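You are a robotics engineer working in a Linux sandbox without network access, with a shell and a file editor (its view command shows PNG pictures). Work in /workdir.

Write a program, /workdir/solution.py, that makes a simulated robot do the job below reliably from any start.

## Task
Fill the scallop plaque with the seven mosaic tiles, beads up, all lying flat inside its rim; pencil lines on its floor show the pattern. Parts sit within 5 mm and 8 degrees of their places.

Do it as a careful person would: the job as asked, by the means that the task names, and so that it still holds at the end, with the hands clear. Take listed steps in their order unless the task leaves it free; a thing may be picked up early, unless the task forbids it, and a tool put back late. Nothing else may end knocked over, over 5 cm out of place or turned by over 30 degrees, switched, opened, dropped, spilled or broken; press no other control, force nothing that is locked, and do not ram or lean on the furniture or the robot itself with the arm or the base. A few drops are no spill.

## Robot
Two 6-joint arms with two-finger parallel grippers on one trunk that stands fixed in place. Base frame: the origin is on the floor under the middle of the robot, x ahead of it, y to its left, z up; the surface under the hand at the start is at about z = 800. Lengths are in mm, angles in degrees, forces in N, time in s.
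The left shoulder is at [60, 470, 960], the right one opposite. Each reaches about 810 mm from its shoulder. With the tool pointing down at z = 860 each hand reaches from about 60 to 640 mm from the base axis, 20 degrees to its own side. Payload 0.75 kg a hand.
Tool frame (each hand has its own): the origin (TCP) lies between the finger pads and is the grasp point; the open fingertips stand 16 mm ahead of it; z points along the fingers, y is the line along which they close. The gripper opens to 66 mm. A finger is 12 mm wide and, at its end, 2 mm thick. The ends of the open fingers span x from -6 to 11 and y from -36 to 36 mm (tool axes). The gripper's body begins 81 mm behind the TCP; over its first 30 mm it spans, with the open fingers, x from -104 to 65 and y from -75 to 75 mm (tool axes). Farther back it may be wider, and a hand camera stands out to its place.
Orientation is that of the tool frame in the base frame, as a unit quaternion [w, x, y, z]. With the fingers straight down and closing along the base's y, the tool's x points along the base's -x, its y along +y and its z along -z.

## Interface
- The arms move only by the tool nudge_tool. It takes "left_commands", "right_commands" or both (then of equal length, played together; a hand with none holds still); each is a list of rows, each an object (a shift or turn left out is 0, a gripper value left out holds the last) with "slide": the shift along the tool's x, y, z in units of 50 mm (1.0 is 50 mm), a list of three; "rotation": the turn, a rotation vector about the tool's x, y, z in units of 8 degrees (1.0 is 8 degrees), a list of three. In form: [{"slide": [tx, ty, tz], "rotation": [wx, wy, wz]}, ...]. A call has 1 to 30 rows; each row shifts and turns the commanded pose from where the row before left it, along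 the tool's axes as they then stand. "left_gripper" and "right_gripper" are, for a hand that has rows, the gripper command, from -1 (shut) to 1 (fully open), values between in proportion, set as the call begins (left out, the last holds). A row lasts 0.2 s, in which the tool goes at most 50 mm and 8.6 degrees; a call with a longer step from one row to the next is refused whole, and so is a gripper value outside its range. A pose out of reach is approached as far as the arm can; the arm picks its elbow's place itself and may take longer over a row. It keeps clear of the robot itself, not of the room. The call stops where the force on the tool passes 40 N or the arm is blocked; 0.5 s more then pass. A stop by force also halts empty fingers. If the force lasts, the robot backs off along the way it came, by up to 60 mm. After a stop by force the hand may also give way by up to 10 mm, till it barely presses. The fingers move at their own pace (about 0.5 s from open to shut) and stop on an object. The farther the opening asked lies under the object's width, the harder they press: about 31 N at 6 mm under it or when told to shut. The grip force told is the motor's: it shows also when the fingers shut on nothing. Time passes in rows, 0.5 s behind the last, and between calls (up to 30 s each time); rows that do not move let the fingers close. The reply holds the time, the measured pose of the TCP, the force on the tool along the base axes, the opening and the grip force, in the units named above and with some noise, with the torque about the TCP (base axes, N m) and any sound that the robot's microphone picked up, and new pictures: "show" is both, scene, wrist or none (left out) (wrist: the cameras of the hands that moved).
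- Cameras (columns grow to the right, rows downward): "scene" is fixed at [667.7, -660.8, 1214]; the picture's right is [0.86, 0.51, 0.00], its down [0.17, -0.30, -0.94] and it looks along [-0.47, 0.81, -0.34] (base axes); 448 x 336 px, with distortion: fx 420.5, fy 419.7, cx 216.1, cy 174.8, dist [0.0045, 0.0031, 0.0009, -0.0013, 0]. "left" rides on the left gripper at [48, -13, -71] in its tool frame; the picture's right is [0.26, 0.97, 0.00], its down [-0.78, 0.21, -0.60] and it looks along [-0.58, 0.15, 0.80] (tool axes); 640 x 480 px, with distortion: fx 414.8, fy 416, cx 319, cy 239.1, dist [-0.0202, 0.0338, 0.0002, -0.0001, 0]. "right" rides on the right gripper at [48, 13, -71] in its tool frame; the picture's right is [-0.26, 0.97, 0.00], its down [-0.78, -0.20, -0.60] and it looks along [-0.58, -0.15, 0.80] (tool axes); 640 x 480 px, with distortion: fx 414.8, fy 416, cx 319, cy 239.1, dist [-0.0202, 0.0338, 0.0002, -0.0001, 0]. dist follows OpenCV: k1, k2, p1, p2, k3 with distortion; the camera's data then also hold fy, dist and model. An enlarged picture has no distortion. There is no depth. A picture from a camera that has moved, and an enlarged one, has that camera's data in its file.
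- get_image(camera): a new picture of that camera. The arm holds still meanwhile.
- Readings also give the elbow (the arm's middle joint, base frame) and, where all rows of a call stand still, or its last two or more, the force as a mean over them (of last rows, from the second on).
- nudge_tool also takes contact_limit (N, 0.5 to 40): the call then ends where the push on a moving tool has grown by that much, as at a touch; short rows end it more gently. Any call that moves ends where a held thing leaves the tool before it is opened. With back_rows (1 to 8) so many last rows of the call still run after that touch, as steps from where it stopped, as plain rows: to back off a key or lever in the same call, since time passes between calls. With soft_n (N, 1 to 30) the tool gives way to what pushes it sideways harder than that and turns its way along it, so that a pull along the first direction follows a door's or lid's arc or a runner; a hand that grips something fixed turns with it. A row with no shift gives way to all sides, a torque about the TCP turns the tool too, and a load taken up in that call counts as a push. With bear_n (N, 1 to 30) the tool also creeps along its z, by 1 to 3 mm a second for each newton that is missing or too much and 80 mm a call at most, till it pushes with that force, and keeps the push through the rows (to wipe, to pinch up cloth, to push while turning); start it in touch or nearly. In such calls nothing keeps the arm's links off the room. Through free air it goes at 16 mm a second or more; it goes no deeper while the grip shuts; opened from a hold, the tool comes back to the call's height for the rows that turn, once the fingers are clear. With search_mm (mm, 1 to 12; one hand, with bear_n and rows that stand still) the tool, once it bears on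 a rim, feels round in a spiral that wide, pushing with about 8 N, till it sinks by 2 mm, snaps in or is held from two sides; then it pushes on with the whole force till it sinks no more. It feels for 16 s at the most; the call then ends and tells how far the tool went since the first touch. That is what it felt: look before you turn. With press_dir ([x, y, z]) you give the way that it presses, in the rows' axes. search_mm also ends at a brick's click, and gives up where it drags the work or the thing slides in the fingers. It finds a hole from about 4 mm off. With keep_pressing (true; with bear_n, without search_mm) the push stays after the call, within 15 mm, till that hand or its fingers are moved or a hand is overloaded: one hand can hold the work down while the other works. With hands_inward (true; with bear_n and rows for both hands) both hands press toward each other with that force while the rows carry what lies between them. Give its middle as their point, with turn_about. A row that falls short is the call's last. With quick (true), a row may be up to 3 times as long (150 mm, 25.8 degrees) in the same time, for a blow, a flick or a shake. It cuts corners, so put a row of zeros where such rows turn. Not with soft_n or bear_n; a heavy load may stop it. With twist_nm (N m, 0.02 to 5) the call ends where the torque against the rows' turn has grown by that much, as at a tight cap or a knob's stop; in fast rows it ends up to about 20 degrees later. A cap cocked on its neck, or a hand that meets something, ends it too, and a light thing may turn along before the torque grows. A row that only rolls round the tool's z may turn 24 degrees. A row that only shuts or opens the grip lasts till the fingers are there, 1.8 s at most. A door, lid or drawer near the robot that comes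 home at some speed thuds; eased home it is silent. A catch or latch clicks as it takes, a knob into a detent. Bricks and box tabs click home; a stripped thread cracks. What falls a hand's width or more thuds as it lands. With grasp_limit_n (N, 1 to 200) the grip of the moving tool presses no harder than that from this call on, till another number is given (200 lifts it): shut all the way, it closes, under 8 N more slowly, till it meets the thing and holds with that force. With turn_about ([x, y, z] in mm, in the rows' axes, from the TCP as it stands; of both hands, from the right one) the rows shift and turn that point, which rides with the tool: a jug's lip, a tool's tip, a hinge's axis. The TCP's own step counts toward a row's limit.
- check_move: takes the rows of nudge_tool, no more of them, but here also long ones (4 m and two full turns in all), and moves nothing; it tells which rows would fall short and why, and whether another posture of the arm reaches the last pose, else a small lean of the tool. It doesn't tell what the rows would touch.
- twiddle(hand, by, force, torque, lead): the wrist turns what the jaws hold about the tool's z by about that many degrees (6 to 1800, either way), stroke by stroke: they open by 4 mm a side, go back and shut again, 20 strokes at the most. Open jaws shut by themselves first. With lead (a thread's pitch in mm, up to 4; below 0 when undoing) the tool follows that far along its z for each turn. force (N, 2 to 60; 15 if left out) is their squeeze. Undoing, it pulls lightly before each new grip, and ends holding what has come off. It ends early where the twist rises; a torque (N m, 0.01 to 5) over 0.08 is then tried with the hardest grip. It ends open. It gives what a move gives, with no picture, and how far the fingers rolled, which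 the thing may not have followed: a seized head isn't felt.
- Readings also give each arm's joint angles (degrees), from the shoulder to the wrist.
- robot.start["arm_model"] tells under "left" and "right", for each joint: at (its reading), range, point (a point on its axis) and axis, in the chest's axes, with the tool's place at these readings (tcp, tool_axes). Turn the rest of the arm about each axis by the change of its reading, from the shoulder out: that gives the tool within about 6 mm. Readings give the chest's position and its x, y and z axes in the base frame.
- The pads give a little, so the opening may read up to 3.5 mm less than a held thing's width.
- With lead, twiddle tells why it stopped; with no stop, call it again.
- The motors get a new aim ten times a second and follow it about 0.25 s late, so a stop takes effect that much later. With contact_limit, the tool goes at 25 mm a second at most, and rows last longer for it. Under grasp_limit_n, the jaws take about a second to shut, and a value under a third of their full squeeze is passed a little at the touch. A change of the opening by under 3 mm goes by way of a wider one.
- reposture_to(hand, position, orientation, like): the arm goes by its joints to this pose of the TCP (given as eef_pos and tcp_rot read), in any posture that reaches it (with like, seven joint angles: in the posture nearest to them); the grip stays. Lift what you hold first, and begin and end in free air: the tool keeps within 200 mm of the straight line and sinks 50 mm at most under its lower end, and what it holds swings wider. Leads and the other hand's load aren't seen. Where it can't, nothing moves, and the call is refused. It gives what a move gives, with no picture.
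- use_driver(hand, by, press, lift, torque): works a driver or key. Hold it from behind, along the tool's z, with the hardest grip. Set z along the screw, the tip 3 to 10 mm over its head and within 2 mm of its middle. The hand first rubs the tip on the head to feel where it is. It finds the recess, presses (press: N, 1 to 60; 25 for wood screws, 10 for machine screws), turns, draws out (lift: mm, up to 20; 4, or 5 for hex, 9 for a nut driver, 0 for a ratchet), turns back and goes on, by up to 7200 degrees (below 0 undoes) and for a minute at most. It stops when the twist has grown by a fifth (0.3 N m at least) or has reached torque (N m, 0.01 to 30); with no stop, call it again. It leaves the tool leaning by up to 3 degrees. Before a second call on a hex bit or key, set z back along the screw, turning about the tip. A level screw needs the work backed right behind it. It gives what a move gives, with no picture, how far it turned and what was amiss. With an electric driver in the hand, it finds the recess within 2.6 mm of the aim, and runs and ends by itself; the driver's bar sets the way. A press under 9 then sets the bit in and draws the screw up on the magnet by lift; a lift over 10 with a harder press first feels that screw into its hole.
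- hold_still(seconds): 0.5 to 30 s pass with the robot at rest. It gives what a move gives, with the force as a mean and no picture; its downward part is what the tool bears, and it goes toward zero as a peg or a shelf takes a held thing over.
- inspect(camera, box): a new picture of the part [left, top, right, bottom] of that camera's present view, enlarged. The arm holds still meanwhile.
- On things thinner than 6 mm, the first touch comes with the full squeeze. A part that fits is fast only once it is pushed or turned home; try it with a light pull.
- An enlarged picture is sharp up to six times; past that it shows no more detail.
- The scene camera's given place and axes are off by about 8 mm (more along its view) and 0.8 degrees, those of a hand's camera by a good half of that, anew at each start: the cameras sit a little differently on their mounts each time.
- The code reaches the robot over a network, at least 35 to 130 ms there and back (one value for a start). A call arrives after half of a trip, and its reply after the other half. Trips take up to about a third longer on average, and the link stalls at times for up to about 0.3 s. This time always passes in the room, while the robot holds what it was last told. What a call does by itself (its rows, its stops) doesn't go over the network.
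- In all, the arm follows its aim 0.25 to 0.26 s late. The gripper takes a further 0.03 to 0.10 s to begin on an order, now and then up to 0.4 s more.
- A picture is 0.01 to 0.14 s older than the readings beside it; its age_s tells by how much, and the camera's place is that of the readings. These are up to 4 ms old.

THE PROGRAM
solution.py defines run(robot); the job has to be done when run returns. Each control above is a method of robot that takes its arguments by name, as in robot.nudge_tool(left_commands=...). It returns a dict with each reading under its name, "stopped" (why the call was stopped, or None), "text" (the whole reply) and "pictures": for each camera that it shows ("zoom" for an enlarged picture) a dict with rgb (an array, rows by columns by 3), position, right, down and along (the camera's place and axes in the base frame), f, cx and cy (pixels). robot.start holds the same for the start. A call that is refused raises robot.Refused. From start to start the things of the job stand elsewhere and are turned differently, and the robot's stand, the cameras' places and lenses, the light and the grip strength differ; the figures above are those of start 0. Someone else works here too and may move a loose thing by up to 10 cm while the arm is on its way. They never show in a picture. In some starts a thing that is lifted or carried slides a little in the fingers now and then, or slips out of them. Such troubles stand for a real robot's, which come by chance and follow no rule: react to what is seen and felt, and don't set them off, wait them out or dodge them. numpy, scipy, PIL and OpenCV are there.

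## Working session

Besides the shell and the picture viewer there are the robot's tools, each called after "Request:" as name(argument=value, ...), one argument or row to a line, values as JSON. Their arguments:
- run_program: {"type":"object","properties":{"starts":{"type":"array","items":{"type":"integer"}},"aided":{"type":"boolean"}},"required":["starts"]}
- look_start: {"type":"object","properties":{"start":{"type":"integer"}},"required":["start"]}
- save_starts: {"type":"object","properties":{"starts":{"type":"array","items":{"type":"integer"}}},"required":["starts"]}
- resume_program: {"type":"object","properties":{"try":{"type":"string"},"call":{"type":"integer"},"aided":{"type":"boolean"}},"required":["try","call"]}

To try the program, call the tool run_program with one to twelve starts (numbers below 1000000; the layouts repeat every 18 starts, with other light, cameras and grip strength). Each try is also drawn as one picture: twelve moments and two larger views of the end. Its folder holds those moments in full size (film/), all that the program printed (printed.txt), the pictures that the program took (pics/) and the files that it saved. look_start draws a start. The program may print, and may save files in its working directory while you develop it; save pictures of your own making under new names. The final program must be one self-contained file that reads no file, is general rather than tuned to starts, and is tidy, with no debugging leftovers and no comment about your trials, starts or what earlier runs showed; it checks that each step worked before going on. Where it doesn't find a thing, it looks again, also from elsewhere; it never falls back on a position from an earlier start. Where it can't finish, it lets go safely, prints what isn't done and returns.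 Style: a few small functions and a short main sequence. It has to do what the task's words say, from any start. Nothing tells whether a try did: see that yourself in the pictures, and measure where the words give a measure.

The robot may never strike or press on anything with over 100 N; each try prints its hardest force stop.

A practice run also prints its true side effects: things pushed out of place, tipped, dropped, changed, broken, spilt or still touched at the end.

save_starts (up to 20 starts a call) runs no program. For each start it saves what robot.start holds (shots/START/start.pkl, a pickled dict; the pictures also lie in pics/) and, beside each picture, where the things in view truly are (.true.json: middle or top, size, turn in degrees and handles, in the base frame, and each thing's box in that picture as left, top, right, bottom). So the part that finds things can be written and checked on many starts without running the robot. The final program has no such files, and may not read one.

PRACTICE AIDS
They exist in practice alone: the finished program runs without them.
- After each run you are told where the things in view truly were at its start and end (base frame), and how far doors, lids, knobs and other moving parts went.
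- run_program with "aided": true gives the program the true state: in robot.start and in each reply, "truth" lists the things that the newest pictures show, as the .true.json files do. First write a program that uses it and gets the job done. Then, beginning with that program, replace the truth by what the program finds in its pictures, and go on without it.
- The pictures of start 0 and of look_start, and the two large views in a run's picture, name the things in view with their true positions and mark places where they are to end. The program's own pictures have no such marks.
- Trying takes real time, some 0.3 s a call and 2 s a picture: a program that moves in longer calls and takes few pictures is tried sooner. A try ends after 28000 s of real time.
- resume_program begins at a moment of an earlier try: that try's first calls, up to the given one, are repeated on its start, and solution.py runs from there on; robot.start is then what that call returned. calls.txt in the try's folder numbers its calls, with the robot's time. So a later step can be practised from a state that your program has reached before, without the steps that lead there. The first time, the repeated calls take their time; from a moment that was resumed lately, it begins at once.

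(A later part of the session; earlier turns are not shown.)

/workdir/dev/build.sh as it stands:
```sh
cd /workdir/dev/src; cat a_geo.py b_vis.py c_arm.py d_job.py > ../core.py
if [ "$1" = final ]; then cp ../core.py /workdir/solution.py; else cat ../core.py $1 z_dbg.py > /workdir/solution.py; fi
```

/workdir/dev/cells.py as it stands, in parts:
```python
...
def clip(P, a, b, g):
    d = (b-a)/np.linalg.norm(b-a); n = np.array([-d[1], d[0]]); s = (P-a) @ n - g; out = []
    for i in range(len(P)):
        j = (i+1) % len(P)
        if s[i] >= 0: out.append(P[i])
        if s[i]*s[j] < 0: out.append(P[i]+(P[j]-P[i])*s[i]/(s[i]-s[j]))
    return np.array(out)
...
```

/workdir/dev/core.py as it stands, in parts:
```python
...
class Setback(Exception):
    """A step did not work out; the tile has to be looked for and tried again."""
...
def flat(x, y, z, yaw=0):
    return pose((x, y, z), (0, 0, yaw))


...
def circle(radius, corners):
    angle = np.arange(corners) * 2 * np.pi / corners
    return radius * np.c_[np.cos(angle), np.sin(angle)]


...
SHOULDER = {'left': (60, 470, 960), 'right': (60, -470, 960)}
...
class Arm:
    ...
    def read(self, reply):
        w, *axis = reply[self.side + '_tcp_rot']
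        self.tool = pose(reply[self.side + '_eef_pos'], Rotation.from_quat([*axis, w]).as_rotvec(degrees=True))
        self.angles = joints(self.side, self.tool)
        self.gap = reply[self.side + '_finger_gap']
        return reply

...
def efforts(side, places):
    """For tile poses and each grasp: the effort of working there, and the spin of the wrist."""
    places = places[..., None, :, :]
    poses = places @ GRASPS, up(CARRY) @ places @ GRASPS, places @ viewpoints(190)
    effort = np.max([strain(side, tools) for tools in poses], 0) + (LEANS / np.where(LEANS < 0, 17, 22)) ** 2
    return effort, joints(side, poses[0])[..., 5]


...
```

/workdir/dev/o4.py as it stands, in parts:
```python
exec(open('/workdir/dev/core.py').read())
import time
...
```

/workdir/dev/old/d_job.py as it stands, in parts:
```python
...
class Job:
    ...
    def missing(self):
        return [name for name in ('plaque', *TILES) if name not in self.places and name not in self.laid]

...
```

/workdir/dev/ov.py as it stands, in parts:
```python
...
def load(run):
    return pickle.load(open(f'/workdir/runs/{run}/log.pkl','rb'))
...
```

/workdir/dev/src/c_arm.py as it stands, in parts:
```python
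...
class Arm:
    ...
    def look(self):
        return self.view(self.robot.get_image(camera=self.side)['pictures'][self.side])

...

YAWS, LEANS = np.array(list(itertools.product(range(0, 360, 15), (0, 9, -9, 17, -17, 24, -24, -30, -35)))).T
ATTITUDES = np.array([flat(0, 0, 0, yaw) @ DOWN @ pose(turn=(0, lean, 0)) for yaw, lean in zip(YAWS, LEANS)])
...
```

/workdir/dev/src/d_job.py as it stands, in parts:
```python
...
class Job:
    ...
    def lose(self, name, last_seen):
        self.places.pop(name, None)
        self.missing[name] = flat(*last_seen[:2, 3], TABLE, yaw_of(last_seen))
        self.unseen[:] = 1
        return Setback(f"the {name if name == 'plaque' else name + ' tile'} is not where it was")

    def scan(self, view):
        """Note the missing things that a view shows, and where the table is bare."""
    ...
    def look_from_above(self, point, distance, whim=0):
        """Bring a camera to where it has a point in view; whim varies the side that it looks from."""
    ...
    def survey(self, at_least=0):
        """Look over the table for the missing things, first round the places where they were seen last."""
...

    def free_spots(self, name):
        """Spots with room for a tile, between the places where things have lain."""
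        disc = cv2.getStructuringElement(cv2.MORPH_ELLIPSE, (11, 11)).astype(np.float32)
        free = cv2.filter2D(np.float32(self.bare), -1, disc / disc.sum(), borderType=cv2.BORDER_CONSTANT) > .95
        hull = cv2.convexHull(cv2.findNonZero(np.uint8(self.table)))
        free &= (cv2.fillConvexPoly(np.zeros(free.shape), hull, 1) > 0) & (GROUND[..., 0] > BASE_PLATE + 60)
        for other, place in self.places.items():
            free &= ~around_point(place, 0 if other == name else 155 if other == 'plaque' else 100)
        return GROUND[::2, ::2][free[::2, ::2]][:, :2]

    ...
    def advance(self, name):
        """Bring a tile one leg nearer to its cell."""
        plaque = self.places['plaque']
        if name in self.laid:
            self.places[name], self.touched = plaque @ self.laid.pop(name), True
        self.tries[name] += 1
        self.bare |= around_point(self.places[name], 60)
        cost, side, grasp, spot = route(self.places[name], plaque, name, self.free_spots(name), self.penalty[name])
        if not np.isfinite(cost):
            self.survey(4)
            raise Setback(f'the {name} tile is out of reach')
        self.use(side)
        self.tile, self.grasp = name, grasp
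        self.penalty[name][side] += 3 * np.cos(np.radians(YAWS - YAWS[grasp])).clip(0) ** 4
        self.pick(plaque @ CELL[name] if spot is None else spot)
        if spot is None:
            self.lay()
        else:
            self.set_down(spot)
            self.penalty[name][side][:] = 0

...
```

```bash
cd /workdir/dev; python ov.py 023_start75 1 0 x2; cat tv.py | head -40; cat ../shots/3/pics/000_scene.true.json | head -c 1500; ls ../shots/3 ../shots/3/pics
```

```text
import pickle, json, sys, time
exec(open('/workdir/dev/src/a_geo.py').read()); exec(open('/workdir/dev/src/b_vis.py').read())
np.set_printoptions(precision=2, suppress=True, linewidth=200)
def tool_of(r,h):
    w,*v=r[h+'_tcp_rot']; return pose(r[h+'_eef_pos'],Rotation.from_quat([*v,w]).as_rotvec(degrees=True))
def rgb_of(v): return np.ascontiguousarray((cv2.cvtColor(v.lab,cv2.COLOR_Lab2RGB)*255).clip(0,255).astype(np.uint8)[...,::-1])
def draw(im,v,place,members,k=1,col=(0,0,255),around=None):
    bl=[(n,place@s,-.3) for n,s in members.items() if n!='fingers']+[(n,s,m) for n,(s,m) in (around or {}).items()]
    for n,s in members.items():
        for e in EDGES[n].values():
            X=apply(place@s,e[:,:3]); X=X[in_sight(X,v.camera[:3,3],bl)]
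            for u in v.project(X):
                if abs(u).max()<2000: cv2.circle(im,tuple(((u+.5)*k*16-8).round().astype(int)),8*k//2,col,-1,cv2.LINE_AA,4)
def truth_pose(t):
    n=t['name'].split()[0]; T=flat(*t['centre'][:2],800,t.get('yaw',0))
    if n=='scallop': return 'plaque',T
    if n not in TILES: return None,None
    P=OUTLINE[n]; return n,T@flat(*(-(P.max(0)+P.min(0))/2),0)
{"time_s": 0.0, "things": [{"name": "scallop plaque", "centre": [473.0, 83.0, 811.0], "size": [192.0, 157.0, 23.0], "yaw": -91.0, "tilt": 0, "foot_top_z": [800.0, 823.0], "box": [239, 219, 326, 261]}, {"name": "yellow mosaic tile", "centre": [420.0, -61.0, 812.0], "size": [77.0, 40.0, 24.0], "yaw": 11.0, "tilt": 0, "foot_top_z": [800.0, 824.0], "box": [186, 236, 218, 256]}, {"name": "teal mosaic tile", "centre": [426.0, -262.0, 812.0], "size": [56.0, 70.0, 24.0], "yaw": 147.0, "tilt": 0, "foot_top_z": [800.0, 824.0], "box": [71, 258, 119, 282]}, {"name": "pink mosaic tile", "centre": [558.0, 252.0, 812.0], "size": [51.0, 54.0, 24.0], "yaw": -74.0, "tilt": 0, "foot_top_z": [800.0, 824.0], "box": [361, 229, 390, 247]}, {"name": "blue mosaic tile", "centre": [595.0, 41.0, 812.0], "size": [58.0, 51.0, 24.0], "yaw": -92.0, "tilt": 0, "foot_top_z": [800.0, 824.0], "box": [304, 258, 331, 282]}, {"name": "purple mosaic tile", "centre": [534.0, -234.0, 812.0], "size": [59.0, 51.0, 24.0], "yaw": 137.0, "tilt": 0, "foot_top_z": [800.0, 824.0], "box": [127, 279, 159, 310]}, {"name": "green mosaic tile", "centre": [415.0, 255.0, 812.0], "size": [53.0, 52.0, 24.0], "yaw": 176.0, "tilt": 0, "foot_top_z": [800.0, 824.0], "box": [310, 212, 336, 227]}, {"name": "orange mosaic tile", "centre": [548.0, 339.0, 812.0], "size": [58.0, 48.0, 24.0], "yaw": 114.0, "tilt": 0, "foot_top_z": [800.0, 824.0], "box":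 [384, 222, 412, 239]}, {"name": "cream chipboard tag", "centre": [755.0, 200.0, 801.0], "si../shots/3:
pics
start.pkl

../shots/3/pics:
000_left.json
000_left.png
000_left.true.json
000_right.json
000_right.png
000_right.true.json
000_scene.json
000_scene.png
000_scene.true.json
```

View /workdir/dev/v.png

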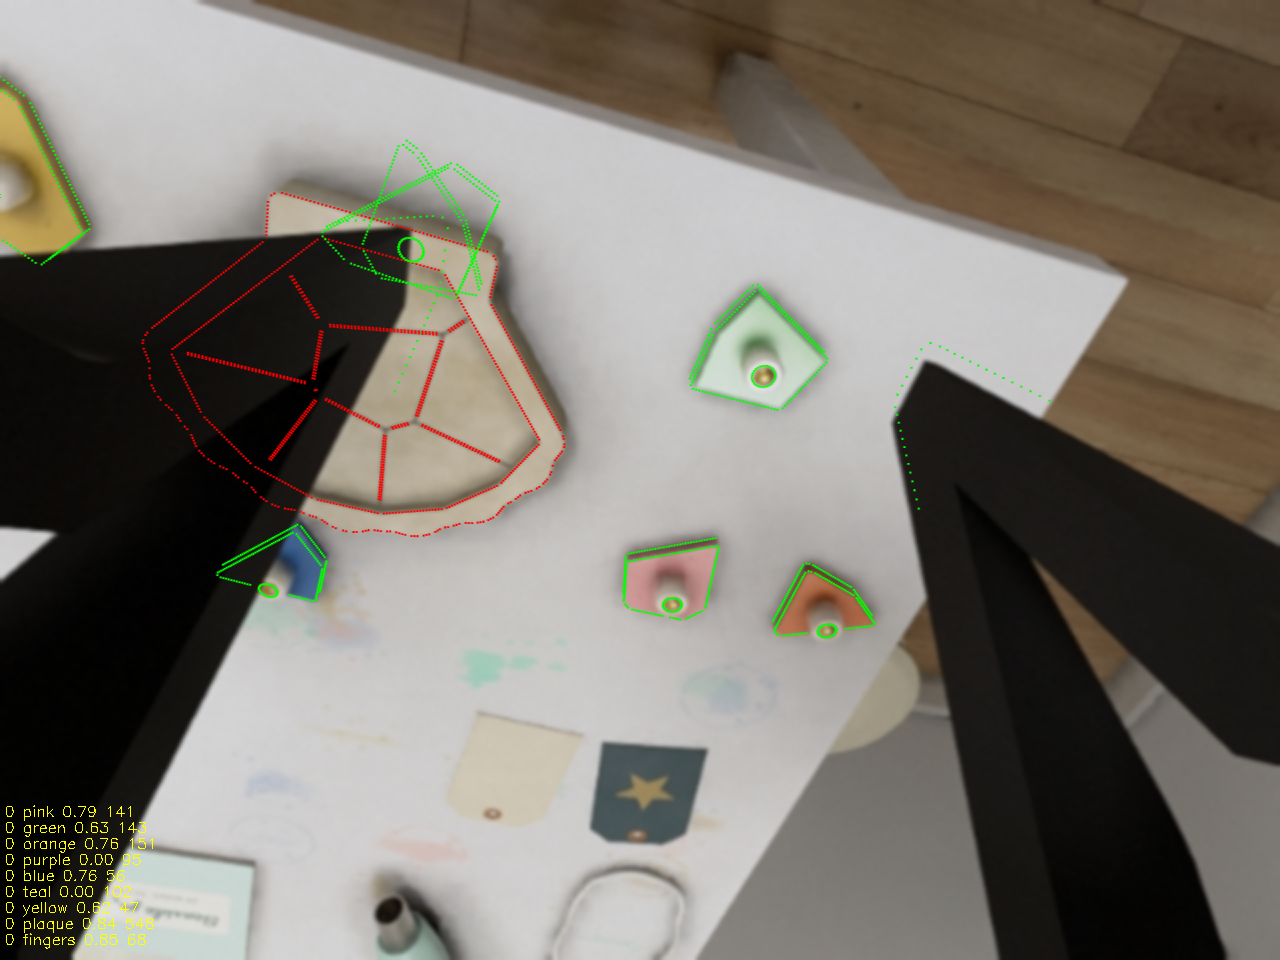

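```bash
cd /workdir/dev; cat > reach.py <<'E'
import json, sys
exec(open('/workdir/dev/core.py').read())
np.set_printoptions(precision=1, suppress=True, linewidth=220)
xs, ys = np.arange(200, 760, 10.), np.arange(-450, 620, 10.)
im = np.zeros((len(xs), len(ys), 3), np.uint8)
best = np.zeros((len(xs), len(ys)))
for i, x in enumerate(xs):
    P = np.array([flat(x, y, 800) for y in ys])
    e = np.min([efforts(s, P)[0].min(1) for s in SHOULDER], 0)
    best[i] = e
    im[i] = np.where(np.isfinite(e)[:, None], np.clip(255 - e * 18, 60, 255)[:, None], 0)
K = 10
im = cv2.resize(im, None, fx=K, fy=K, interpolation=cv2.INTER_NEAREST)
for s in range(18):
    T = json.load(open(f'/workdir/shots/{s}/pics/000_scene.true.json'))['things']
    for t in T:
        if 'mosaic' in t['name'] or 'plaque' in t['name']:
            x, y = t['centre'][:2]
            cv2.circle(im, (int((y - ys[0]) + 5), int(x - xs[0] + 5)), 3 if 'mosaic' in t['name'] else 7, (0, 0, 255) if 'mosaic' in t['name'] else (255, 0, 0), -1)
cv2.imwrite('v.png', im)
for y in range(-400, 600, 50):
    j = list(ys).index(y); ok = np.isfinite(best[:, j]); print(y, xs[ok].min(), xs[ok].max())
E
python reach.py; grep -h -A12 "is not where it was" ../runs/01[5-8]*/trace.txt ../runs/023*/trace.txt | grep -v "step" | grep "SETBACK\|locate" | head -60
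```

```text
-400 200.0 750.0
-350 200.0 750.0
-300 200.0 740.0
-250 200.0 730.0
-200 200.0 710.0
-150 200.0 690.0
-100 200.0 660.0
-50 200.0 630.0
0 200.0 590.0
50 200.0 630.0
100 200.0 660.0
150 200.0 690.0
200 200.0 710.0
250 200.0 730.0
300 200.0 740.0
350 200.0 750.0
400 200.0 750.0
450 200.0 750.0
500 200.0 750.0
550 200.0 750.0
[52 80] SETBACK the yellow tile is not where it was
[60 94]  locate yellow [ 343.4 -139.7  800.8   -2.    -1.   -35.3] [(np.float64(0.85), 149)]
[63 103]  locate yellow [ 327.  -135.1  810.5   -4.1    2.9  -30.6] [(np.float64(0.84), 149)]
[63 103] SETBACK the yellow tile needs another grasp
[140 189] SETBACK the teal tile is not where it was
[143 193]  locate plaque [ 527.1  206.7  799.1   -3.6    1.  -172.9] [(np.float64(0.95), 1161)]
[145 196]  locate teal [ 383.2   48.4  795.9   -0.1    2.8 -148.2] [(np.float64(0.87), 156)]
[147 201]  locate teal [ 389.8   51.6  794.4   -2.5    5.7 -146.6] [(np.float64(0.84), 156)]
[130 181] SETBACK the teal tile is not where it was
[133 185]  locate teal [ 390.  -123.2  785.1   -0.3    9.  -177.3] [(np.float64(0.74), 155)]
[136 194]  locate teal [ 378.6 -157.8  800.8   -2.4    0.1 -178.4] [(np.float64(0.84), 137)]
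[42 64] SETBACK the yellow tile is not where it was
[46 68]  locate plaque [451.6 189.4 804.9  -3.   -0.4 -98.4] [(np.float64(0.92), 1003)]
[48 71]  locate yellow [404.4 194.9 818.7  -3.4   0.3 -99. ] [(np.float64(0.8), 149)]
[50 76]  locate yellow [407.4 198.2 818.   -3.9   0.7 -97.9] [(np.float64(0.82), 135)]
[156 208] SETBACK the teal tile is not where it was
[160 212]  locate plaque [451.5 189.  805.2  -3.3  -0.6 -98.2] [(np.float64(0.93), 1122)]
[162 215]  locate teal [452.3 236.6 818.2  -1.8  -1.3 -98.6] [(np.float64(0.89), 156)]
[164 219]  locate teal [455.  242.1 815.5  -4.   -0.2 -97.2] [(np.float64(0.85), 98)]
[225 285] SETBACK the blue tile is not where it was
[228 288]  locate plaque [445.3 192.1 798.8  -3.8   1.  -97.7] [(np.float64(0.95), 1294)]
[232 294]  locate blue [ 574.   356.4  794.1   -4.2   -0.  -115.8] [(np.float64(0.81), 100)]
[234 297]  locate blue [ 589.5  356.9  800.8   -2.5   -2.3 -116.2] [(np.float64(0.88), 145)]
[301 378] SETBACK the purple tile is not where it was
[305 381]  locate plaque [451.5 189.4 805.2  -3.   -1.1 -98.4] [(np.float64(0.88), 1418)]
[307 385]  locate purple [489.  211.3 817.8  -2.4  -0.1 -99.5] [(np.float64(0.88), 141)]
[309 390]  locate purple [492.6 215.6 817.4  -3.8  -0.2 -98. ] [(np.float64(0.87), 141)]
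[370 458] SETBACK the orange tile is not where it was
[373 460]  locate plaque [446.  191.7 799.   -3.7   0.6 -97.9] [(np.float64(0.94), 1521)]
[446 603] SETBACK the green tile is not where it was
[450 607]  locate plaque [451.3 189.7 805.   -2.8  -2.2 -98. ] [(np.float64(0.84), 1577)]
[452 611]  locate green [485.7 175.4 819.7  -4.3  -1.6 -98.2] [(np.float64(0.88), 143)]
[561 792] SETBACK the pink tile is not where it was
[565 795]  locate plaque [445.7 191.8 799.4  -3.5   0.  -97.4] [(np.float64(0.9), 1645)]
[567 799]  locate pink [436.9 196.4 813.   -4.8   3.  -97.8] [(np.float64(0.88), 143)]
[36 60] SETBACK the yellow tile is not where it was
[39 62]  locate plaque [317.3  80.1 803.5  -0.7   2.3 -75.5] [(np.float64(0.9), 1060)]
[41 65]  locate yellow [263.7  63.3 825.1  -1.1   2.4 -72.4] [(np.float64(0.79), 163)]
[44 74]  locate yellow [264.9  62.7 824.4  -1.5   2.1 -69.1] [(np.float64(0.77), 149)]
[143 198] SETBACK the teal tile is not where it was
[146 200]  locate plaque [311.8  77.1 803.1  -3.    1.3 -72.8] [(np.float64(0.84), 1030)]
[148 203]  locate teal [297.7  43.4 825.9 -12.9  16.6 -87.1] [(np.float64(0.87), 149)]
[150 207]  locate teal [303.   47.2 825.6 -12.   16.8 -86.4] [(np.float64(0.88), 156)]
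[215 280] SETBACK the blue tile is not where it was
[218 282]  locate plaque [312.3  78.1 803.3  -2.7   1.2 -72.9] [(np.float64(0.87), 1207)]
[220 287]  locate blue [350.3  93.3 812.5   7.4   0.8 -96.8] [(np.float64(0.89), 145)]
[222 294]  locate blue [357.7  96.1 816.6   9.1   1.8 -95.4] [(np.float64(0.83), 136)]
[323 426] SETBACK the purple tile is not where it was
[326 428]  locate plaque [312.2  77.1 803.7  -2.9   1.4 -72.8] [(np.float64(0.87), 1291)]
[328 432]  locate purple [336.5 117.3 817.7  -2.3   1.6 -74.7] [(np.float64(0.87), 141)]
[330 435]  locate purple [342.3 121.8 815.6  -1.9   1.6 -73.6] [(np.float64(0.86), 135)]
[391 510] SETBACK the orange tile is not where it was
[394 512]  locate plaque [313.8  80.6 798.2  -2.    1.1 -72.6] [(np.float64(0.92), 1448)]
[404 534]  locate orange [470.3 140.1 814.3  29.   37.9 157.8] [(np.float64(0.63), 126)]
[406 538] SETBACK the orange tile is not where it was
[410 546]  locate orange [467.6 141.  815.9  30.6  18.3 153.2] [(np.float64(0.65), 135)]
[412 552] SETBACK the orange tile is not where it was
[418 560]  locate orange [471.8 134.9 796.1  22.5  27.9 161.6] [(np.float64(0.64), 138)]
[420 564] SETBACK the orange tile is not where it was
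[422 572]  locate green [495.7 109.8 800.7  -1.3   2.9  48.4] [(np.float64(0.86), 143)]
```

View /workdir/dev/v.png

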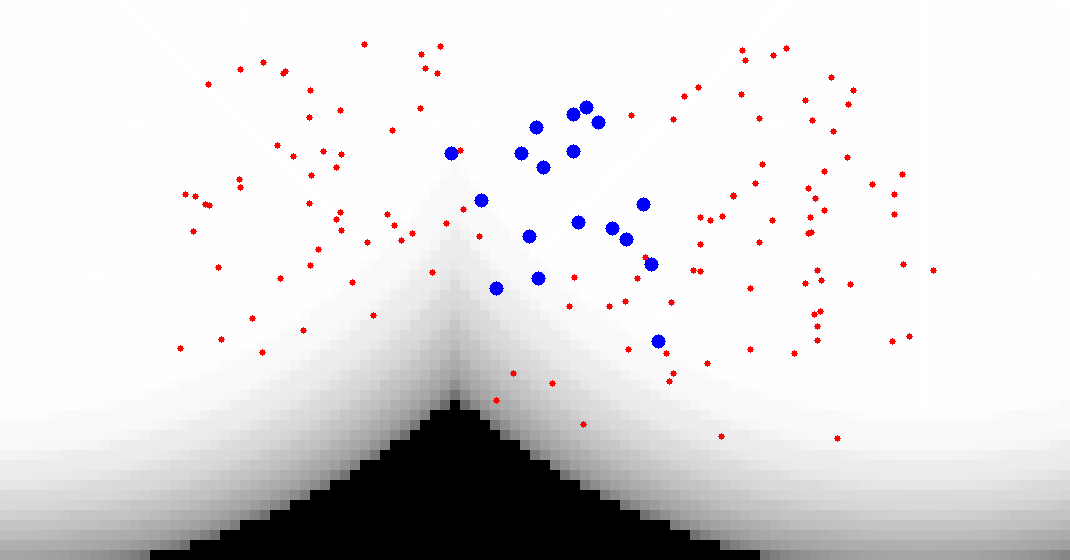

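```bash
cd /workdir; ls -d runs/*_start3 runs/*_start57 runs/*_start21 runs/*_start39 2>/dev/null; for r in runs/*_start3 runs/*_start57; do echo == $r; grep -m1 -A22 "ROUTE blue" $r/trace.txt | cut -c1-190; done
```

```text
runs/010_start3
runs/011_start3
runs/012_start3
runs/013_start3
runs/015_start3
runs/018_start57
== runs/010_start3
== runs/011_start3
== runs/012_start3
== runs/013_start3
[243 328] ROUTE blue [608.4  33.1 791.1  -2.4   0.5 -89.9] 13 cost 17.9 left 60 -35 None
[244 334]       step l [544.2  73.6 882.2] err [-1.1  0.7  1.2] [-0.1  0.  -0.1] droop [0.1, -1.3, -0.7, -0.2, 0.1, 0.0] 65.4
[245 334]  locate blue [601.5  39.8 804.8   1.3  -0.6 -93.7] [(np.float64(0.82), 129)]
[246 337]       step l [598.2  41.4 866.9] err [-0.7  0.1  2. ] [-0.4  0.1  0.4] droop [0.1, -1.1, -1.0, -0.2, 0.1, 0.4] 65.4
[248 339]       step l [598.9  42.9 852.6] err [-0.2  0.1 -1.6] [ 0.2  0.1 -0.1] droop [0.1, -1.2, -0.9, -0.2, 0.1, 0.3] 33.5
[250 340]       step l [598.4  42.5 842.7] err [0.1 0.9 0.1] [0.2 0.  0. ] droop [0.1, -1.2, -0.9, -0.2, 0.0, 0.4] 33.5
[252 342]       step l [597.7  42.7 836.1] err [-0.3 -0.5  0.6] [ 0.1 -0.1 -0.1] droop [0.2, -1.2, -0.9, -0.3, 0.0, 0.4] 33.5
[254 344]       step l [597.3  42.5 832.3] err [ 0.4 -1.1  1.3] [-0.1 -0.  -0.1] droop [0.2, -1.2, -0.6, -0.2, -0.1, 0.3] 33.5
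[257 348]       step l [598.4  41.1 895.3] err [ -0.8   1.5 -10.8] [0.5 0.8 0.1] droop [0.1, -1.8, -0.7, -0.2, -0.0, 0.3] 16.4
[258 349]       step l [598.4  41.1 895.3] err [ 0.   1.  -4.3] [0.4 0.5 0.2] droop [0.1, -2.1, -0.4, -0.2, -0.4, 0.3] 16.4
[259 349]  hold blue bead [ 6.4 10.6] axis -33.7 yaw -64.5 0.69
[259 349] ENTRY blue [-3.   4.5  1.7] clear 1.58
[260 352]       step l [468.1  36.1 896.2] err [-1.2 -1.6  3.2] [-0.3  0.1 -0.2] droop [0.1, -2.0, -0.4, 0.4, -0.5, -0.1] 16.4
[261 352]   track blue [-0.5  9.6 50.9  0.6 -0.5  1.6] clear -1.7 0.87 256 bead [ 6.3 10.8] axis -33.6 yaw -64.4 0.65
[262 354]       step l [458.7  34.2 887.8] err [-0.3  0.4 -0.9] [-0.2 -0.2 -0.1] droop [0.1, -1.2, -0.8, 0.1, 0.1, 0.1] 16.4
[263 354]   track blue [-0.8  1.2 38.6  0.4 -0.2 -0. ] clear 1.7 0.88 297 bead [ 6.3 10.9] axis -33.4 yaw -64.4 0.70
[264 356]       step l [458.2  33.9 878.1] err [0.1 0.5 0.4] [ 0.1 -0.   0. ] droop [0.1, -1.2, -0.7, 0.1, 0.0, 0.1] 16.4
[265 356]   track blue [-0.4  1.2 30.3 -0.2  0.2  0.3] clear 1.5 0.84 310 bead [ 6.2 11.2] axis -33.9 yaw -64.2 0.65
[266 358]       step l [457.8  34.1 871.2] err [ 0.3  0.6 -0.8] [0.4 0.2 0.1] droop [0.1, -1.2, -0.6, 0.1, -0.3, 0.0] 16.4
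[267 358]   track blue [-1.   1.1 22.2 -0.5  0.6  0.3] clear 1.4 0.82 305 bead [ 6.  11.2] axis -34.4 yaw -64.2 0.64
[268 360]       step l [457.5  34.3 865.4] err [ 0.9 -1.4  0.4] [ 0.  -0.1 -0.1] droop [0.1, -1.3, -0.3, 0.2, -0.3, -0.1] 16.4
[269 360]   track blue [ 0.9  1.8 17.4 -0.5  0.3 -0. ] clear 0.1 0.83 283 bead [ 5.8 11.3] axis -35.2 yaw -64.3 0.69
[270 362]       step l [456.8  34.1 860.8] err [ 0.1  0.2 -0.9] [-0.  -0.1 -0. ] droop [0.1, -1.4, -0.4, 0.1, -0.3, 0.0] 16.4
== runs/015_start3
[177 236] ROUTE blue [608.4  33.1 791.1  -2.4   0.5 -89.9] 54 cost 20.9 left 45 -35 [390. -60. 800.  -0.  -0. -90.]
[178 244]       step l [556.5  89.6 881.5] err [0.9 1.  0.2] [0.1 0.1 0.1] bias [0.1, 0.17, -0.21, -0.04, -0.11, 0.1] 66.0
[179 244]  locate blue [603.   42.4 803.    2.4  -0.2 -93. ] [(np.float64(0.79), 133)]
[180 246]       step l [600.   44.2 865.1] err [-0.3  1.3 -0.6] [ 0.1 -0.   0.2] bias [0.09, 0.22, -0.33, -0.09, -0.05, 0.14] 66.0
[182 248]       step l [599.8  44.3 851.8] err [-1.3  0.9 -2.7] [ 0.3  0.3 -0.1] bias [0.09, 0.22, -0.39, -0.09, -0.07, 0.13] 34.1
[184 250]       step l [599.3  44.1 841.9] err [-0.   0.1 -0.1] [ 0.3  0.2 -0. ] bias [0.09, 0.18, -0.29, -0.14, -0.19, 0.16] 34.1
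[186 252]       step l [598.6  44.3 835.2] err [-0.1 -0.1 -0.6] [-0.1  0.1  0.1] bias [0.09, 0.18, -0.3, -0.12, -0.18, 0.17] 34.1
[188 254]       step l [598.5  44.3 831.4] err [-0.   0.3  0.5] [ 0.2  0.1 -0.3] bias [0.09, 0.17, -0.29, -0.09, -0.25, 0.09] 34.1
[191 257]       step l [600.   43.9 893.3] err [-1.2  0.3 -1.3] [ 0.1 -0.3 -0.2] bias [0.09, 0.27, -0.53, -0.1, -0.06, 0.04] 16.4
[192 257]  hold blue bead [ 4.4 10.4] axis -34.9 yaw -50.9 0.66
[193 260]       step l [388.  -58.7 889.6] err [-0.  -1.3 -0.2] [0.1 0.1 0.1] bias [0.11, 0.21, -0.42, -0.11, -0.14, 0.06] 16.4
[194 260]  hold blue bead [ 5.3 11.2] axis -35.9 yaw -47.2 0.63
[195 262]       step l [388.3 -58.5 870.7] err [ 0.1 -1.3 -0.7] [-0.3  0.   0.4] bias [0.13, 0.17, -0.39, -0.17, -0.09, 0.22] 16.4
[196 264]       step l [388.3 -58.5 861.7] err [-0.1 -1.3 -1.4] [0.2 0.  0. ] bias [0.14, 0.09, -0.29, -0.2, -0.16, 0.26] 16.4
[197 265]       step l [388.3 -58.5 854.7] err [-0.2 -0.8  0.2] [ 0.2 -0.1 -0.2] bias [0.16, 0.06, -0.23, -0.22, -0.21, 0.23] 16.4
[198 266]       step l [388.3 -58.5 851.9] err [ 0.1 -0.3  0.5] [-0.   0.1  0.1] bias [0.16, 0.06, -0.23, -0.22, -0.21, 0.23] 16.4
[199 268]       step l [388.3 -58.5 848.9] err [-0.4 -0.2 -0.5] [-0.  -0.  -0.2] bias [0.16, 0.06, -0.23, -0.22, -0.21, 0.23] 16.4
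[200 269]       step l [388.3 -58.5 845.9] err [-0.2 -0.4  0.2] [-0.  -0.  -0.2] bias [0.16, 0.06, -0.23, -0.22, -0.21, 0.23] 16.4
[201 271]       step l [388.3 -58.5 842.9] err [-1.2  0.5 -1.6] [-0.3  0.1 -0.1] bias [0.16, 0.06, -0.23, -0.22, -0.21, 0.23] 16.4
[202 272]       step l [388.3 -58.5 839.9] err [0.2 0.2 0.1] [-0.2  0.3 -0.2] bias [0.16, 0.06, -0.23, -0.22, -0.21, 0.23] 16.4
[203 273]       step l [388.3 -58.5 836.9] err [ 1.2 -1.   2.8] [-0.5 -0.1 -0. ] bias [0.16, 0.06, -0.23, -0.22, -0.21, 0.23] 16.4
[204 275]       step l [388.3 -58.5 833.9] err [0.3 0.1 0.6] [-0.2 -0.1  0.1] bias [0.16, 0.06, -0.23, -0.22, -0.21, 0.23] 16.4
[205 276]       step l [388.3 -58.5 830.9] err [0.4 0.1 2.7] [-0.2 -0.2  0.1] bias [0.16, 0.06, -0.23, -0.22, -0.21, 0.23] 16.4
== runs/018_start57
[184 274] ROUTE blue [613.5  34.9 801.3   0.9  -1.1 -92.8] 63 cost 17.4 left 60 -35 None
[185 282]       step l [546.7  77.1 889.6] err [-1.2 -0.4 -1.2] [-0.1  0.2  0.1] bias [-0.0, 0.13, -0.1, 0.04, -0.02, -0.05] 65.5
[186 282]  locate blue [601.1  39.3 805.    1.4  -0.4 -93.7] [(np.float64(0.82), 128)]
[187 285]       step l [597.8  40.8 867.1] err [-0.7  1.1  0.3] [ 0.2 -0.   0.1] bias [0.0, 0.2, -0.21, -0.01, 0.0, -0.0] 65.5
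[189 287]       step l [598.9  42.3 852.6] err [ 1.1 -0.5  3.5] [ 0.2 -0.6 -0.1] bias [0.02, 0.23, -0.18, -0.14, 0.01, 0.04] 33.5
[191 288]       step l [598.6  42.4 842.5] err [-0.3  0.2 -0.9] [0.  0.5 0. ] bias [0.02, 0.18, -0.09, -0.04, -0.1, -0.03] 33.5
[193 290]       step l [597.8  42.5 835.8] err [-1.   1.1 -2.2] [0.2 0.2 0. ] bias [0.02, 0.18, -0.18, -0.05, -0.1, -0.03] 33.5
[195 292]       step l [597.6  42.4 832.4] err [-0.5  0.3 -0.5] [-0.1  0.   0.3] bias [0.02, 0.21, -0.25, -0.09, -0.07, 0.09] 33.5
[198 296]       step l [597.8  42.2 894. ] err [ 0.4  0.  -2.8] [-0.  -0.1  0. ] bias [0.02, 0.18, -0.31, -0.11, 0.04, 0.1] 16.5
[199 296]  hold blue bead [4.7 9.8] axis -33.8 yaw -64.7 0.70
[199 296] ENTRY blue [-3.4  5.6  0.4] clear 1.43
[200 299]       step l [469.6  37.5 894.9] err [ 2.2 -0.2 -1.6] [ 0.2 -0.  -0.2] bias [-0.01, 0.09, -0.2, -0.08, 0.01, -0.01] 16.5
[201 299]   track blue [-3.2 14.  46.8  0.4  0.2  1.7] clear -1.5 0.90 275 bead [4.5 9.8] axis -33.9 yaw -64.7 0.71
[202 301]       step l [458.7  35.2 886.1] err [ 0.9 -0.6 -1.3] [0.3 0.1 0. ] bias [-0.02, 0.01, -0.09, -0.05, -0.07, -0.05] 16.5
[203 301]   track blue [-0.1  1.8 38.4 -0.   0.3  0.2] clear 0.8 0.90 322 bead [ 4.5 10. ] axis -33.9 yaw -64.7 0.71
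[204 303]       step l [458.6  34.9 876.4] err [ 0.5 -0.7  1. ] [-0.1  0.1  0.3] bias [-0.02, -0.01, -0.02, -0.04, -0.13, -0.01] 16.5
[205 303]   track blue [ 0.7  1.7 30.9 -1.1  0.5  0.7] clear 0.1 0.89 327 bead [ 4.1 10.3] axis -35.1 yaw -64.6 0.72
[206 305]       step l [457.9  35.3 869. ] err [ 0.2 -0.   0.5] [-0.1  0.1 -0. ] bias [-0.02, -0.01, -0.01, 0.01, -0.14, -0.06] 16.5
[207 305]   track blue [-0.2  1.6 23.  -0.6  0.4  0.1] clear 0.9 0.88 328 bead [ 3.9 10.6] axis -35.9 yaw -64.7 0.79
[208 307]       step l [456.9  35.2 863.4] err [-0.7  0.3 -0.5] [0.2 0.2 0.1] bias [-0.01, -0.01, 0.0, 0.06, -0.2, -0.1] 16.5
[209 307]   track blue [-0.2  0.3 16.3 -0.4  0.4 -0.1] clear 1.4 0.85 322 bead [ 3.8 10.8] axis -36.4 yaw -64.8 0.76
[210 308]       step l [456.8  35.  859. ] err [ 0.1  0.2 -0.3] [0.3 0.1 0.2] bias [-0.01, -0.03, 0.05, 0.05, -0.29, -0.08] 16.5
[211 308]   track blue [-0.3  1.4 12.1 -0.2  0.4  0.1] clear 1.1 0.83 299 bead [ 3.8 10.9] axis -36.7 yaw -64.9 0.78
```

```bash
cd /workdir; grep -h "ROUTE" runs/018*/trace.txt runs/023*/trace.txt | awk '{print}' | python -c "
import sys,re,collections
c=collections.Counter()
for l in sys.stdin:
    m=re.search(r'cost (\S+) (\w+) (\d+) (-?\d+) (None|\[)',l); c[(int(m[4]),m[5])]+=1
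print(sorted(c.items()))"; grep -c "needs another grasp" runs/018*/trace.txt runs/023*/trace.txt; grep -h SETBACK runs/018*/trace.txt runs/023*/trace.txt | sed 's/^[^S]*//; s/\(yellow\|teal\|blue\|purple\|orange\|green\|pink\)/X/' | sort | uniq -c
```

```text
[((-35, 'None'), 1), ((-24, 'None'), 3), ((-17, 'None'), 18), ((-17, '['), 3), ((-9, 'None'), 42), ((-9, '['), 6), ((0, 'None'), 113), ((0, '['), 47), ((9, 'None'), 4), ((17, 'None'), 5), ((24, 'None'), 11), ((24, '['), 4)]
runs/018_start54/trace.txt:0
runs/018_start55/trace.txt:0
runs/018_start56/trace.txt:0
runs/018_start57/trace.txt:0
runs/018_start58/trace.txt:0
runs/018_start59/trace.txt:0
runs/018_start60/trace.txt:0
runs/018_start61/trace.txt:0
runs/018_start62/trace.txt:0
runs/018_start63/trace.txt:0
runs/018_start64/trace.txt:0
runs/018_start65/trace.txt:0
runs/023_start66/trace.txt:0
runs/023_start67/trace.txt:0
runs/023_start68/trace.txt:0
runs/023_start69/trace.txt:0
runs/023_start70/trace.txt:0
runs/023_start71/trace.txt:0
runs/023_start72/trace.txt:0
runs/023_start73/trace.txt:0
runs/023_start74/trace.txt:0
runs/023_start75/trace.txt:0
runs/023_start76/trace.txt:0
runs/023_start77/trace.txt:0
      2 SETBACK the X tile does not go in
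     17 SETBACK the X tile is not where it was
     12 SETBACK the X tile is out of reach
      4 SETBACK the left arm was stopped: stopped in row 6 (left hand): the held thing left the tool; the commanded pose is now the measured one
```

```bash
cd /workdir/dev/src; python - <<'E'
s=open('c_arm.py').read()
s=s.replace("(0, 9, -9, 17, -17, 24, -24, -30, -35)))).T","(0, 9, -9, 17, -17, 24, -24, -30, -35, -43)))).T")
open('c_arm.py','w').write(s)
s=open('d_job.py').read()
old="""            self.survey(4)
            raise Setback(f'the {name} tile is out of reach')
"""
new="""            self.reconsider(name)
            raise Setback(f'the {name} tile seems out of reach')
"""
assert old in s
s=s.replace(old,new)
old="""    def free_spots(self, name):
"""
new='''    def reconsider(self, name):
        """Look anew at a tile, from close by, then at the table round it and at the plaque."""
        self.lose(name, self.places[name])
        self.touched = True
        self.scan(self.look_from_above(self.missing[name][:3, 3], 230).look())
        self.survey(4)

    def free_spots(self, name):
'''
s=s.replace(old,new)
open('d_job.py','w').write(s)
E
cat > x_lean.py <<'E'

# dev only: the first leg of far tiles has to use the steepest lean
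_route0, _forced = route, set()
def route(place, plaque, name, spots, penalty):
    if place[0, 3] > 540 and name not in _forced:
        r = _route0(place, plaque, name, spots, {s: p + 500 * (LEANS > -40) for s, p in penalty.items()})
        return r
    return _route0(place, plaque, name, spots, penalty)
E
cd ..; sh build.sh x_lean.py; awk 'length>120' core.py; python reach.py; python - <<'E'
import json
for s in range(18):
    T = json.load(open(f'/workdir/shots/{s}/pics/000_scene.true.json'))['things']
    print(s, [(t['name'].split()[0], t['centre'][:2]) for t in T if ('mosaic' in t['name'] and t['centre'][0]>540) or 'plaque' in t['name']])
E
```

```text
-400 200.0 750.0
-350 200.0 750.0
-300 200.0 750.0
-250 200.0 750.0
-200 200.0 730.0
-150 200.0 710.0
-100 200.0 680.0
-50 200.0 660.0
0 200.0 620.0
50 200.0 660.0
100 200.0 680.0
150 200.0 710.0
200 200.0 730.0
250 200.0 750.0
300 200.0 750.0
350 200.0 750.0
400 200.0 750.0
450 200.0 750.0
500 200.0 750.0
550 200.0 750.0
0 [('scallop', [423.0, 157.0])]
1 [('scallop', [459.0, 196.0])]
2 [('scallop', [302.0, 131.0])]
3 [('scallop', [473.0, 83.0]), ('pink', [558.0, 252.0]), ('blue', [595.0, 41.0]), ('orange', [548.0, 339.0])]
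4 [('scallop', [322.0, 81.0])]
5 [('scallop', [362.0, 88.0]), ('green', [578.0, 97.0])]
6 [('scallop', [483.0, 41.0]), ('blue', [548.0, 211.0]), ('orange', [631.0, 266.0])]
7 [('scallop', [348.0, -4.0])]
8 [('scallop', [348.0, 66.0])]
9 [('scallop', [317.0, 143.0])]
10 [('scallop', [417.0, 123.0]), ('blue', [619.0, 128.0]), ('green', [568.0, 218.0])]
11 [('scallop', [536.0, 203.0]), ('yellow', [568.0, 58.0]), ('teal', [547.0, -193.0]), ('orange', [633.0, 382.0])]
12 [('scallop', [431.0, 74.0]), ('teal', [543.0, -275.0]), ('blue', [576.0, 214.0]), ('orange', [544.0, 295.0])]
13 [('scallop', [395.0, 26.0])]
14 [('scallop', [346.0, 118.0])]
15 [('scallop', [434.0, 171.0])]
16 [('scallop', [309.0, 118.0])]
17 [('scallop', [399.0, 188.0]), ('green', [544.0, 173.0])]
```

Request:
run_program(
  starts=[75,10,11],
)

```text
start 75: the program ran to its end; ended at 1146 s after 849 calls; force stops 0; side effects: none; picture: runs/024_start75/film.png
truly, at the start (base frame, mm): scallop plaque middle [473.0, 83.0, 811.0], turned -91.0 degrees; yellow mosaic tile middle [420.0, -61.0, 812.0], turned 11.0 degrees; teal mosaic tile middle [426.0, -262.0, 812.0], turned 147.0 degrees; pink mosaic tile middle [558.0, 252.0, 812.0], turned -74.0 degrees; blue mosaic tile middle [595.0, 41.0, 812.0], turned -92.0 degrees; purple mosaic tile middle [534.0, -234.0, 812.0], turned 137.0 degrees; green mosaic tile middle [415.0, 255.0, 812.0], turned 176.0 degrees; orange mosaic tile middle [548.0, 339.0, 812.0], turned 114.0 degrees
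truly, at the end (base frame, mm): scallop plaque middle [473.0, 83.0, 811.0], turned -91.0 degrees; yellow mosaic tile middle [428.0, 84.0, 828.0], turned -91.0 degrees; teal mosaic tile middle [463.0, 136.0, 828.0], turned -92.0 degrees; pink mosaic tile middle [577.0, 349.0, 812.0], turned -58.0 degrees; blue mosaic tile middle [451.0, 32.0, 828.0], turned -91.0 degrees; purple mosaic tile middle [512.0, 124.0, 828.0], turned -91.0 degrees; green mosaic tile middle [511.0, 68.0, 828.0], turned -91.0 degrees; orange mosaic tile middle [502.0, 32.0, 828.0], turned -92.0 degrees; glue cap middle [660.0, -550.0, 813.0], turned -90.0 degrees
the blue tile seems out of reach
the pink tile needs another grasp
Not done: these tiles are not in their cells: pink.
calls 849 robot s 1145.9 real s 1922 cpu 156

start 10: the program ran to its end; ended at 681 s after 544 calls; force stops 0; side effects: none; picture: runs/024_start10/film.png
truly, at the start (base frame, mm): scallop plaque middle [417.0, 123.0, 811.0], turned -99.0 degrees; yellow mosaic tile middle [382.0, -215.0, 812.0], turned 67.0 degrees; teal mosaic tile middle [525.0, -152.0, 812.0], turned -39.0 degrees; pink mosaic tile middle [405.0, 369.0, 812.0], turned 3.0 degrees; blue mosaic tile middle [619.0, 128.0, 812.0], turned 22.0 degrees; purple mosaic tile middle [407.0, -115.0, 812.0], turned -121.0 degrees; green mosaic tile middle [568.0, 218.0, 812.0], turned 22.0 degrees; orange mosaic tile middle [509.0, 359.0, 812.0], turned -121.0 degrees; dark tag with a powdered star middle [705.0, 345.0, 801.0], turned -81.0 degrees; cream chipboard tag middle [705.0, 250.0, 801.0], turned -94.0 degrees
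truly, at the end (base frame, mm): scallop plaque middle [417.0, 122.0, 811.0], turned -99.0 degrees; yellow mosaic tile middle [373.0, 129.0, 828.0], turned -99.0 degrees; teal mosaic tile middle [414.0, 175.0, 828.0], turned -99.0 degrees; pink mosaic tile middle [409.0, 126.0, 828.0], turned -98.0 degrees; blue mosaic tile middle [389.0, 75.0, 828.0], turned -99.0 degrees; purple mosaic tile middle [462.0, 157.0, 828.0], turned -99.0 degrees; green mosaic tile middle [453.0, 102.0, 828.0], turned -99.0 degrees; orange mosaic tile middle [439.0, 68.0, 828.0], turned -99.0 degrees; glue cap middle [610.0, -500.0, 813.0], turned -90.0 degrees; bottle of craft glue middle [676.0, -586.0, 887.0], turned -70.0 degrees; pearl middle [708.0, -496.0, 829.0], turned 18.0 degrees; pearl middle [706.0, -522.0, 827.0], turned 71.0 degrees; pearl middle [707.0, -486.0, 823.0], turned 36.0 degrees; white bowl of pearls middle [710.0, -504.0, 828.0], turned -90.0 degrees; silver filigree bead middle [711.0, -508.0, 825.0], turned 99.0 degrees; pearl middle [716.0, -480.0, 827.0], turned 66.0 degrees
truly, parts that move: switch of the heat tool slides from 0 (shut) to 10 (open) mm: 0 at the start, 0 to 0 on the way, 0 at the end
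All seven tiles are laid.
calls 544 robot s 681.1 real s 1197 cpu 103

start 11: the program ran to its end; ended at 574 s after 456 calls; force stops 0; side effects: none; picture: runs/024_start11/film.png
truly, at the start (base frame, mm): scallop plaque middle [536.0, 203.0, 811.0], turned -169.0 degrees; yellow mosaic tile middle [568.0, 58.0, 812.0], turned -4.0 degrees; teal mosaic tile middle [547.0, -193.0, 812.0], turned -120.0 degrees; pink mosaic tile middle [465.0, 478.0, 812.0], turned 140.0 degrees; blue mosaic tile middle [535.0, 362.0, 812.0], turned -169.0 degrees; purple mosaic tile middle [435.0, -54.0, 812.0], turned -115.0 degrees; green mosaic tile middle [428.0, 353.0, 812.0], turned 59.0 degrees; orange mosaic tile middle [633.0, 382.0, 812.0], turned 159.0 degrees
truly, at the end (base frame, mm): scallop plaque middle [536.0, 203.0, 811.0], turned -169.0 degrees; yellow mosaic tile middle [527.0, 247.0, 828.0], turned -169.0 degrees; teal mosaic tile middle [585.0, 223.0, 828.0], turned -169.0 degrees; pink mosaic tile middle [537.0, 209.0, 828.0], turned -169.0 degrees; blue mosaic tile middle [482.0, 214.0, 828.0], turned -169.0 degrees; purple mosaic tile middle [584.0, 173.0, 828.0], turned -168.0 degrees; green mosaic tile middle [531.0, 162.0, 828.0], turned -169.0 degrees; orange mosaic tile middle [492.0, 164.0, 828.0], turned -168.0 degrees; glue cap middle [660.0, -450.0, 813.0], turned -90.0 degrees; bottle of craft glue middle [726.0, -536.0, 887.0], turned -70.0 degrees
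truly, parts that move: switch of the heat tool slides from 0 (shut) to 10 (open) mm: 0 at the start, 0 to 0 on the way, 0 at the end
the yellow tile is not where it was
the teal tile does not sit in the fingers
the teal tile is not where it was
All seven tiles are laid.
calls 456 robot s 574.3 real s 1016 cpu 90
```

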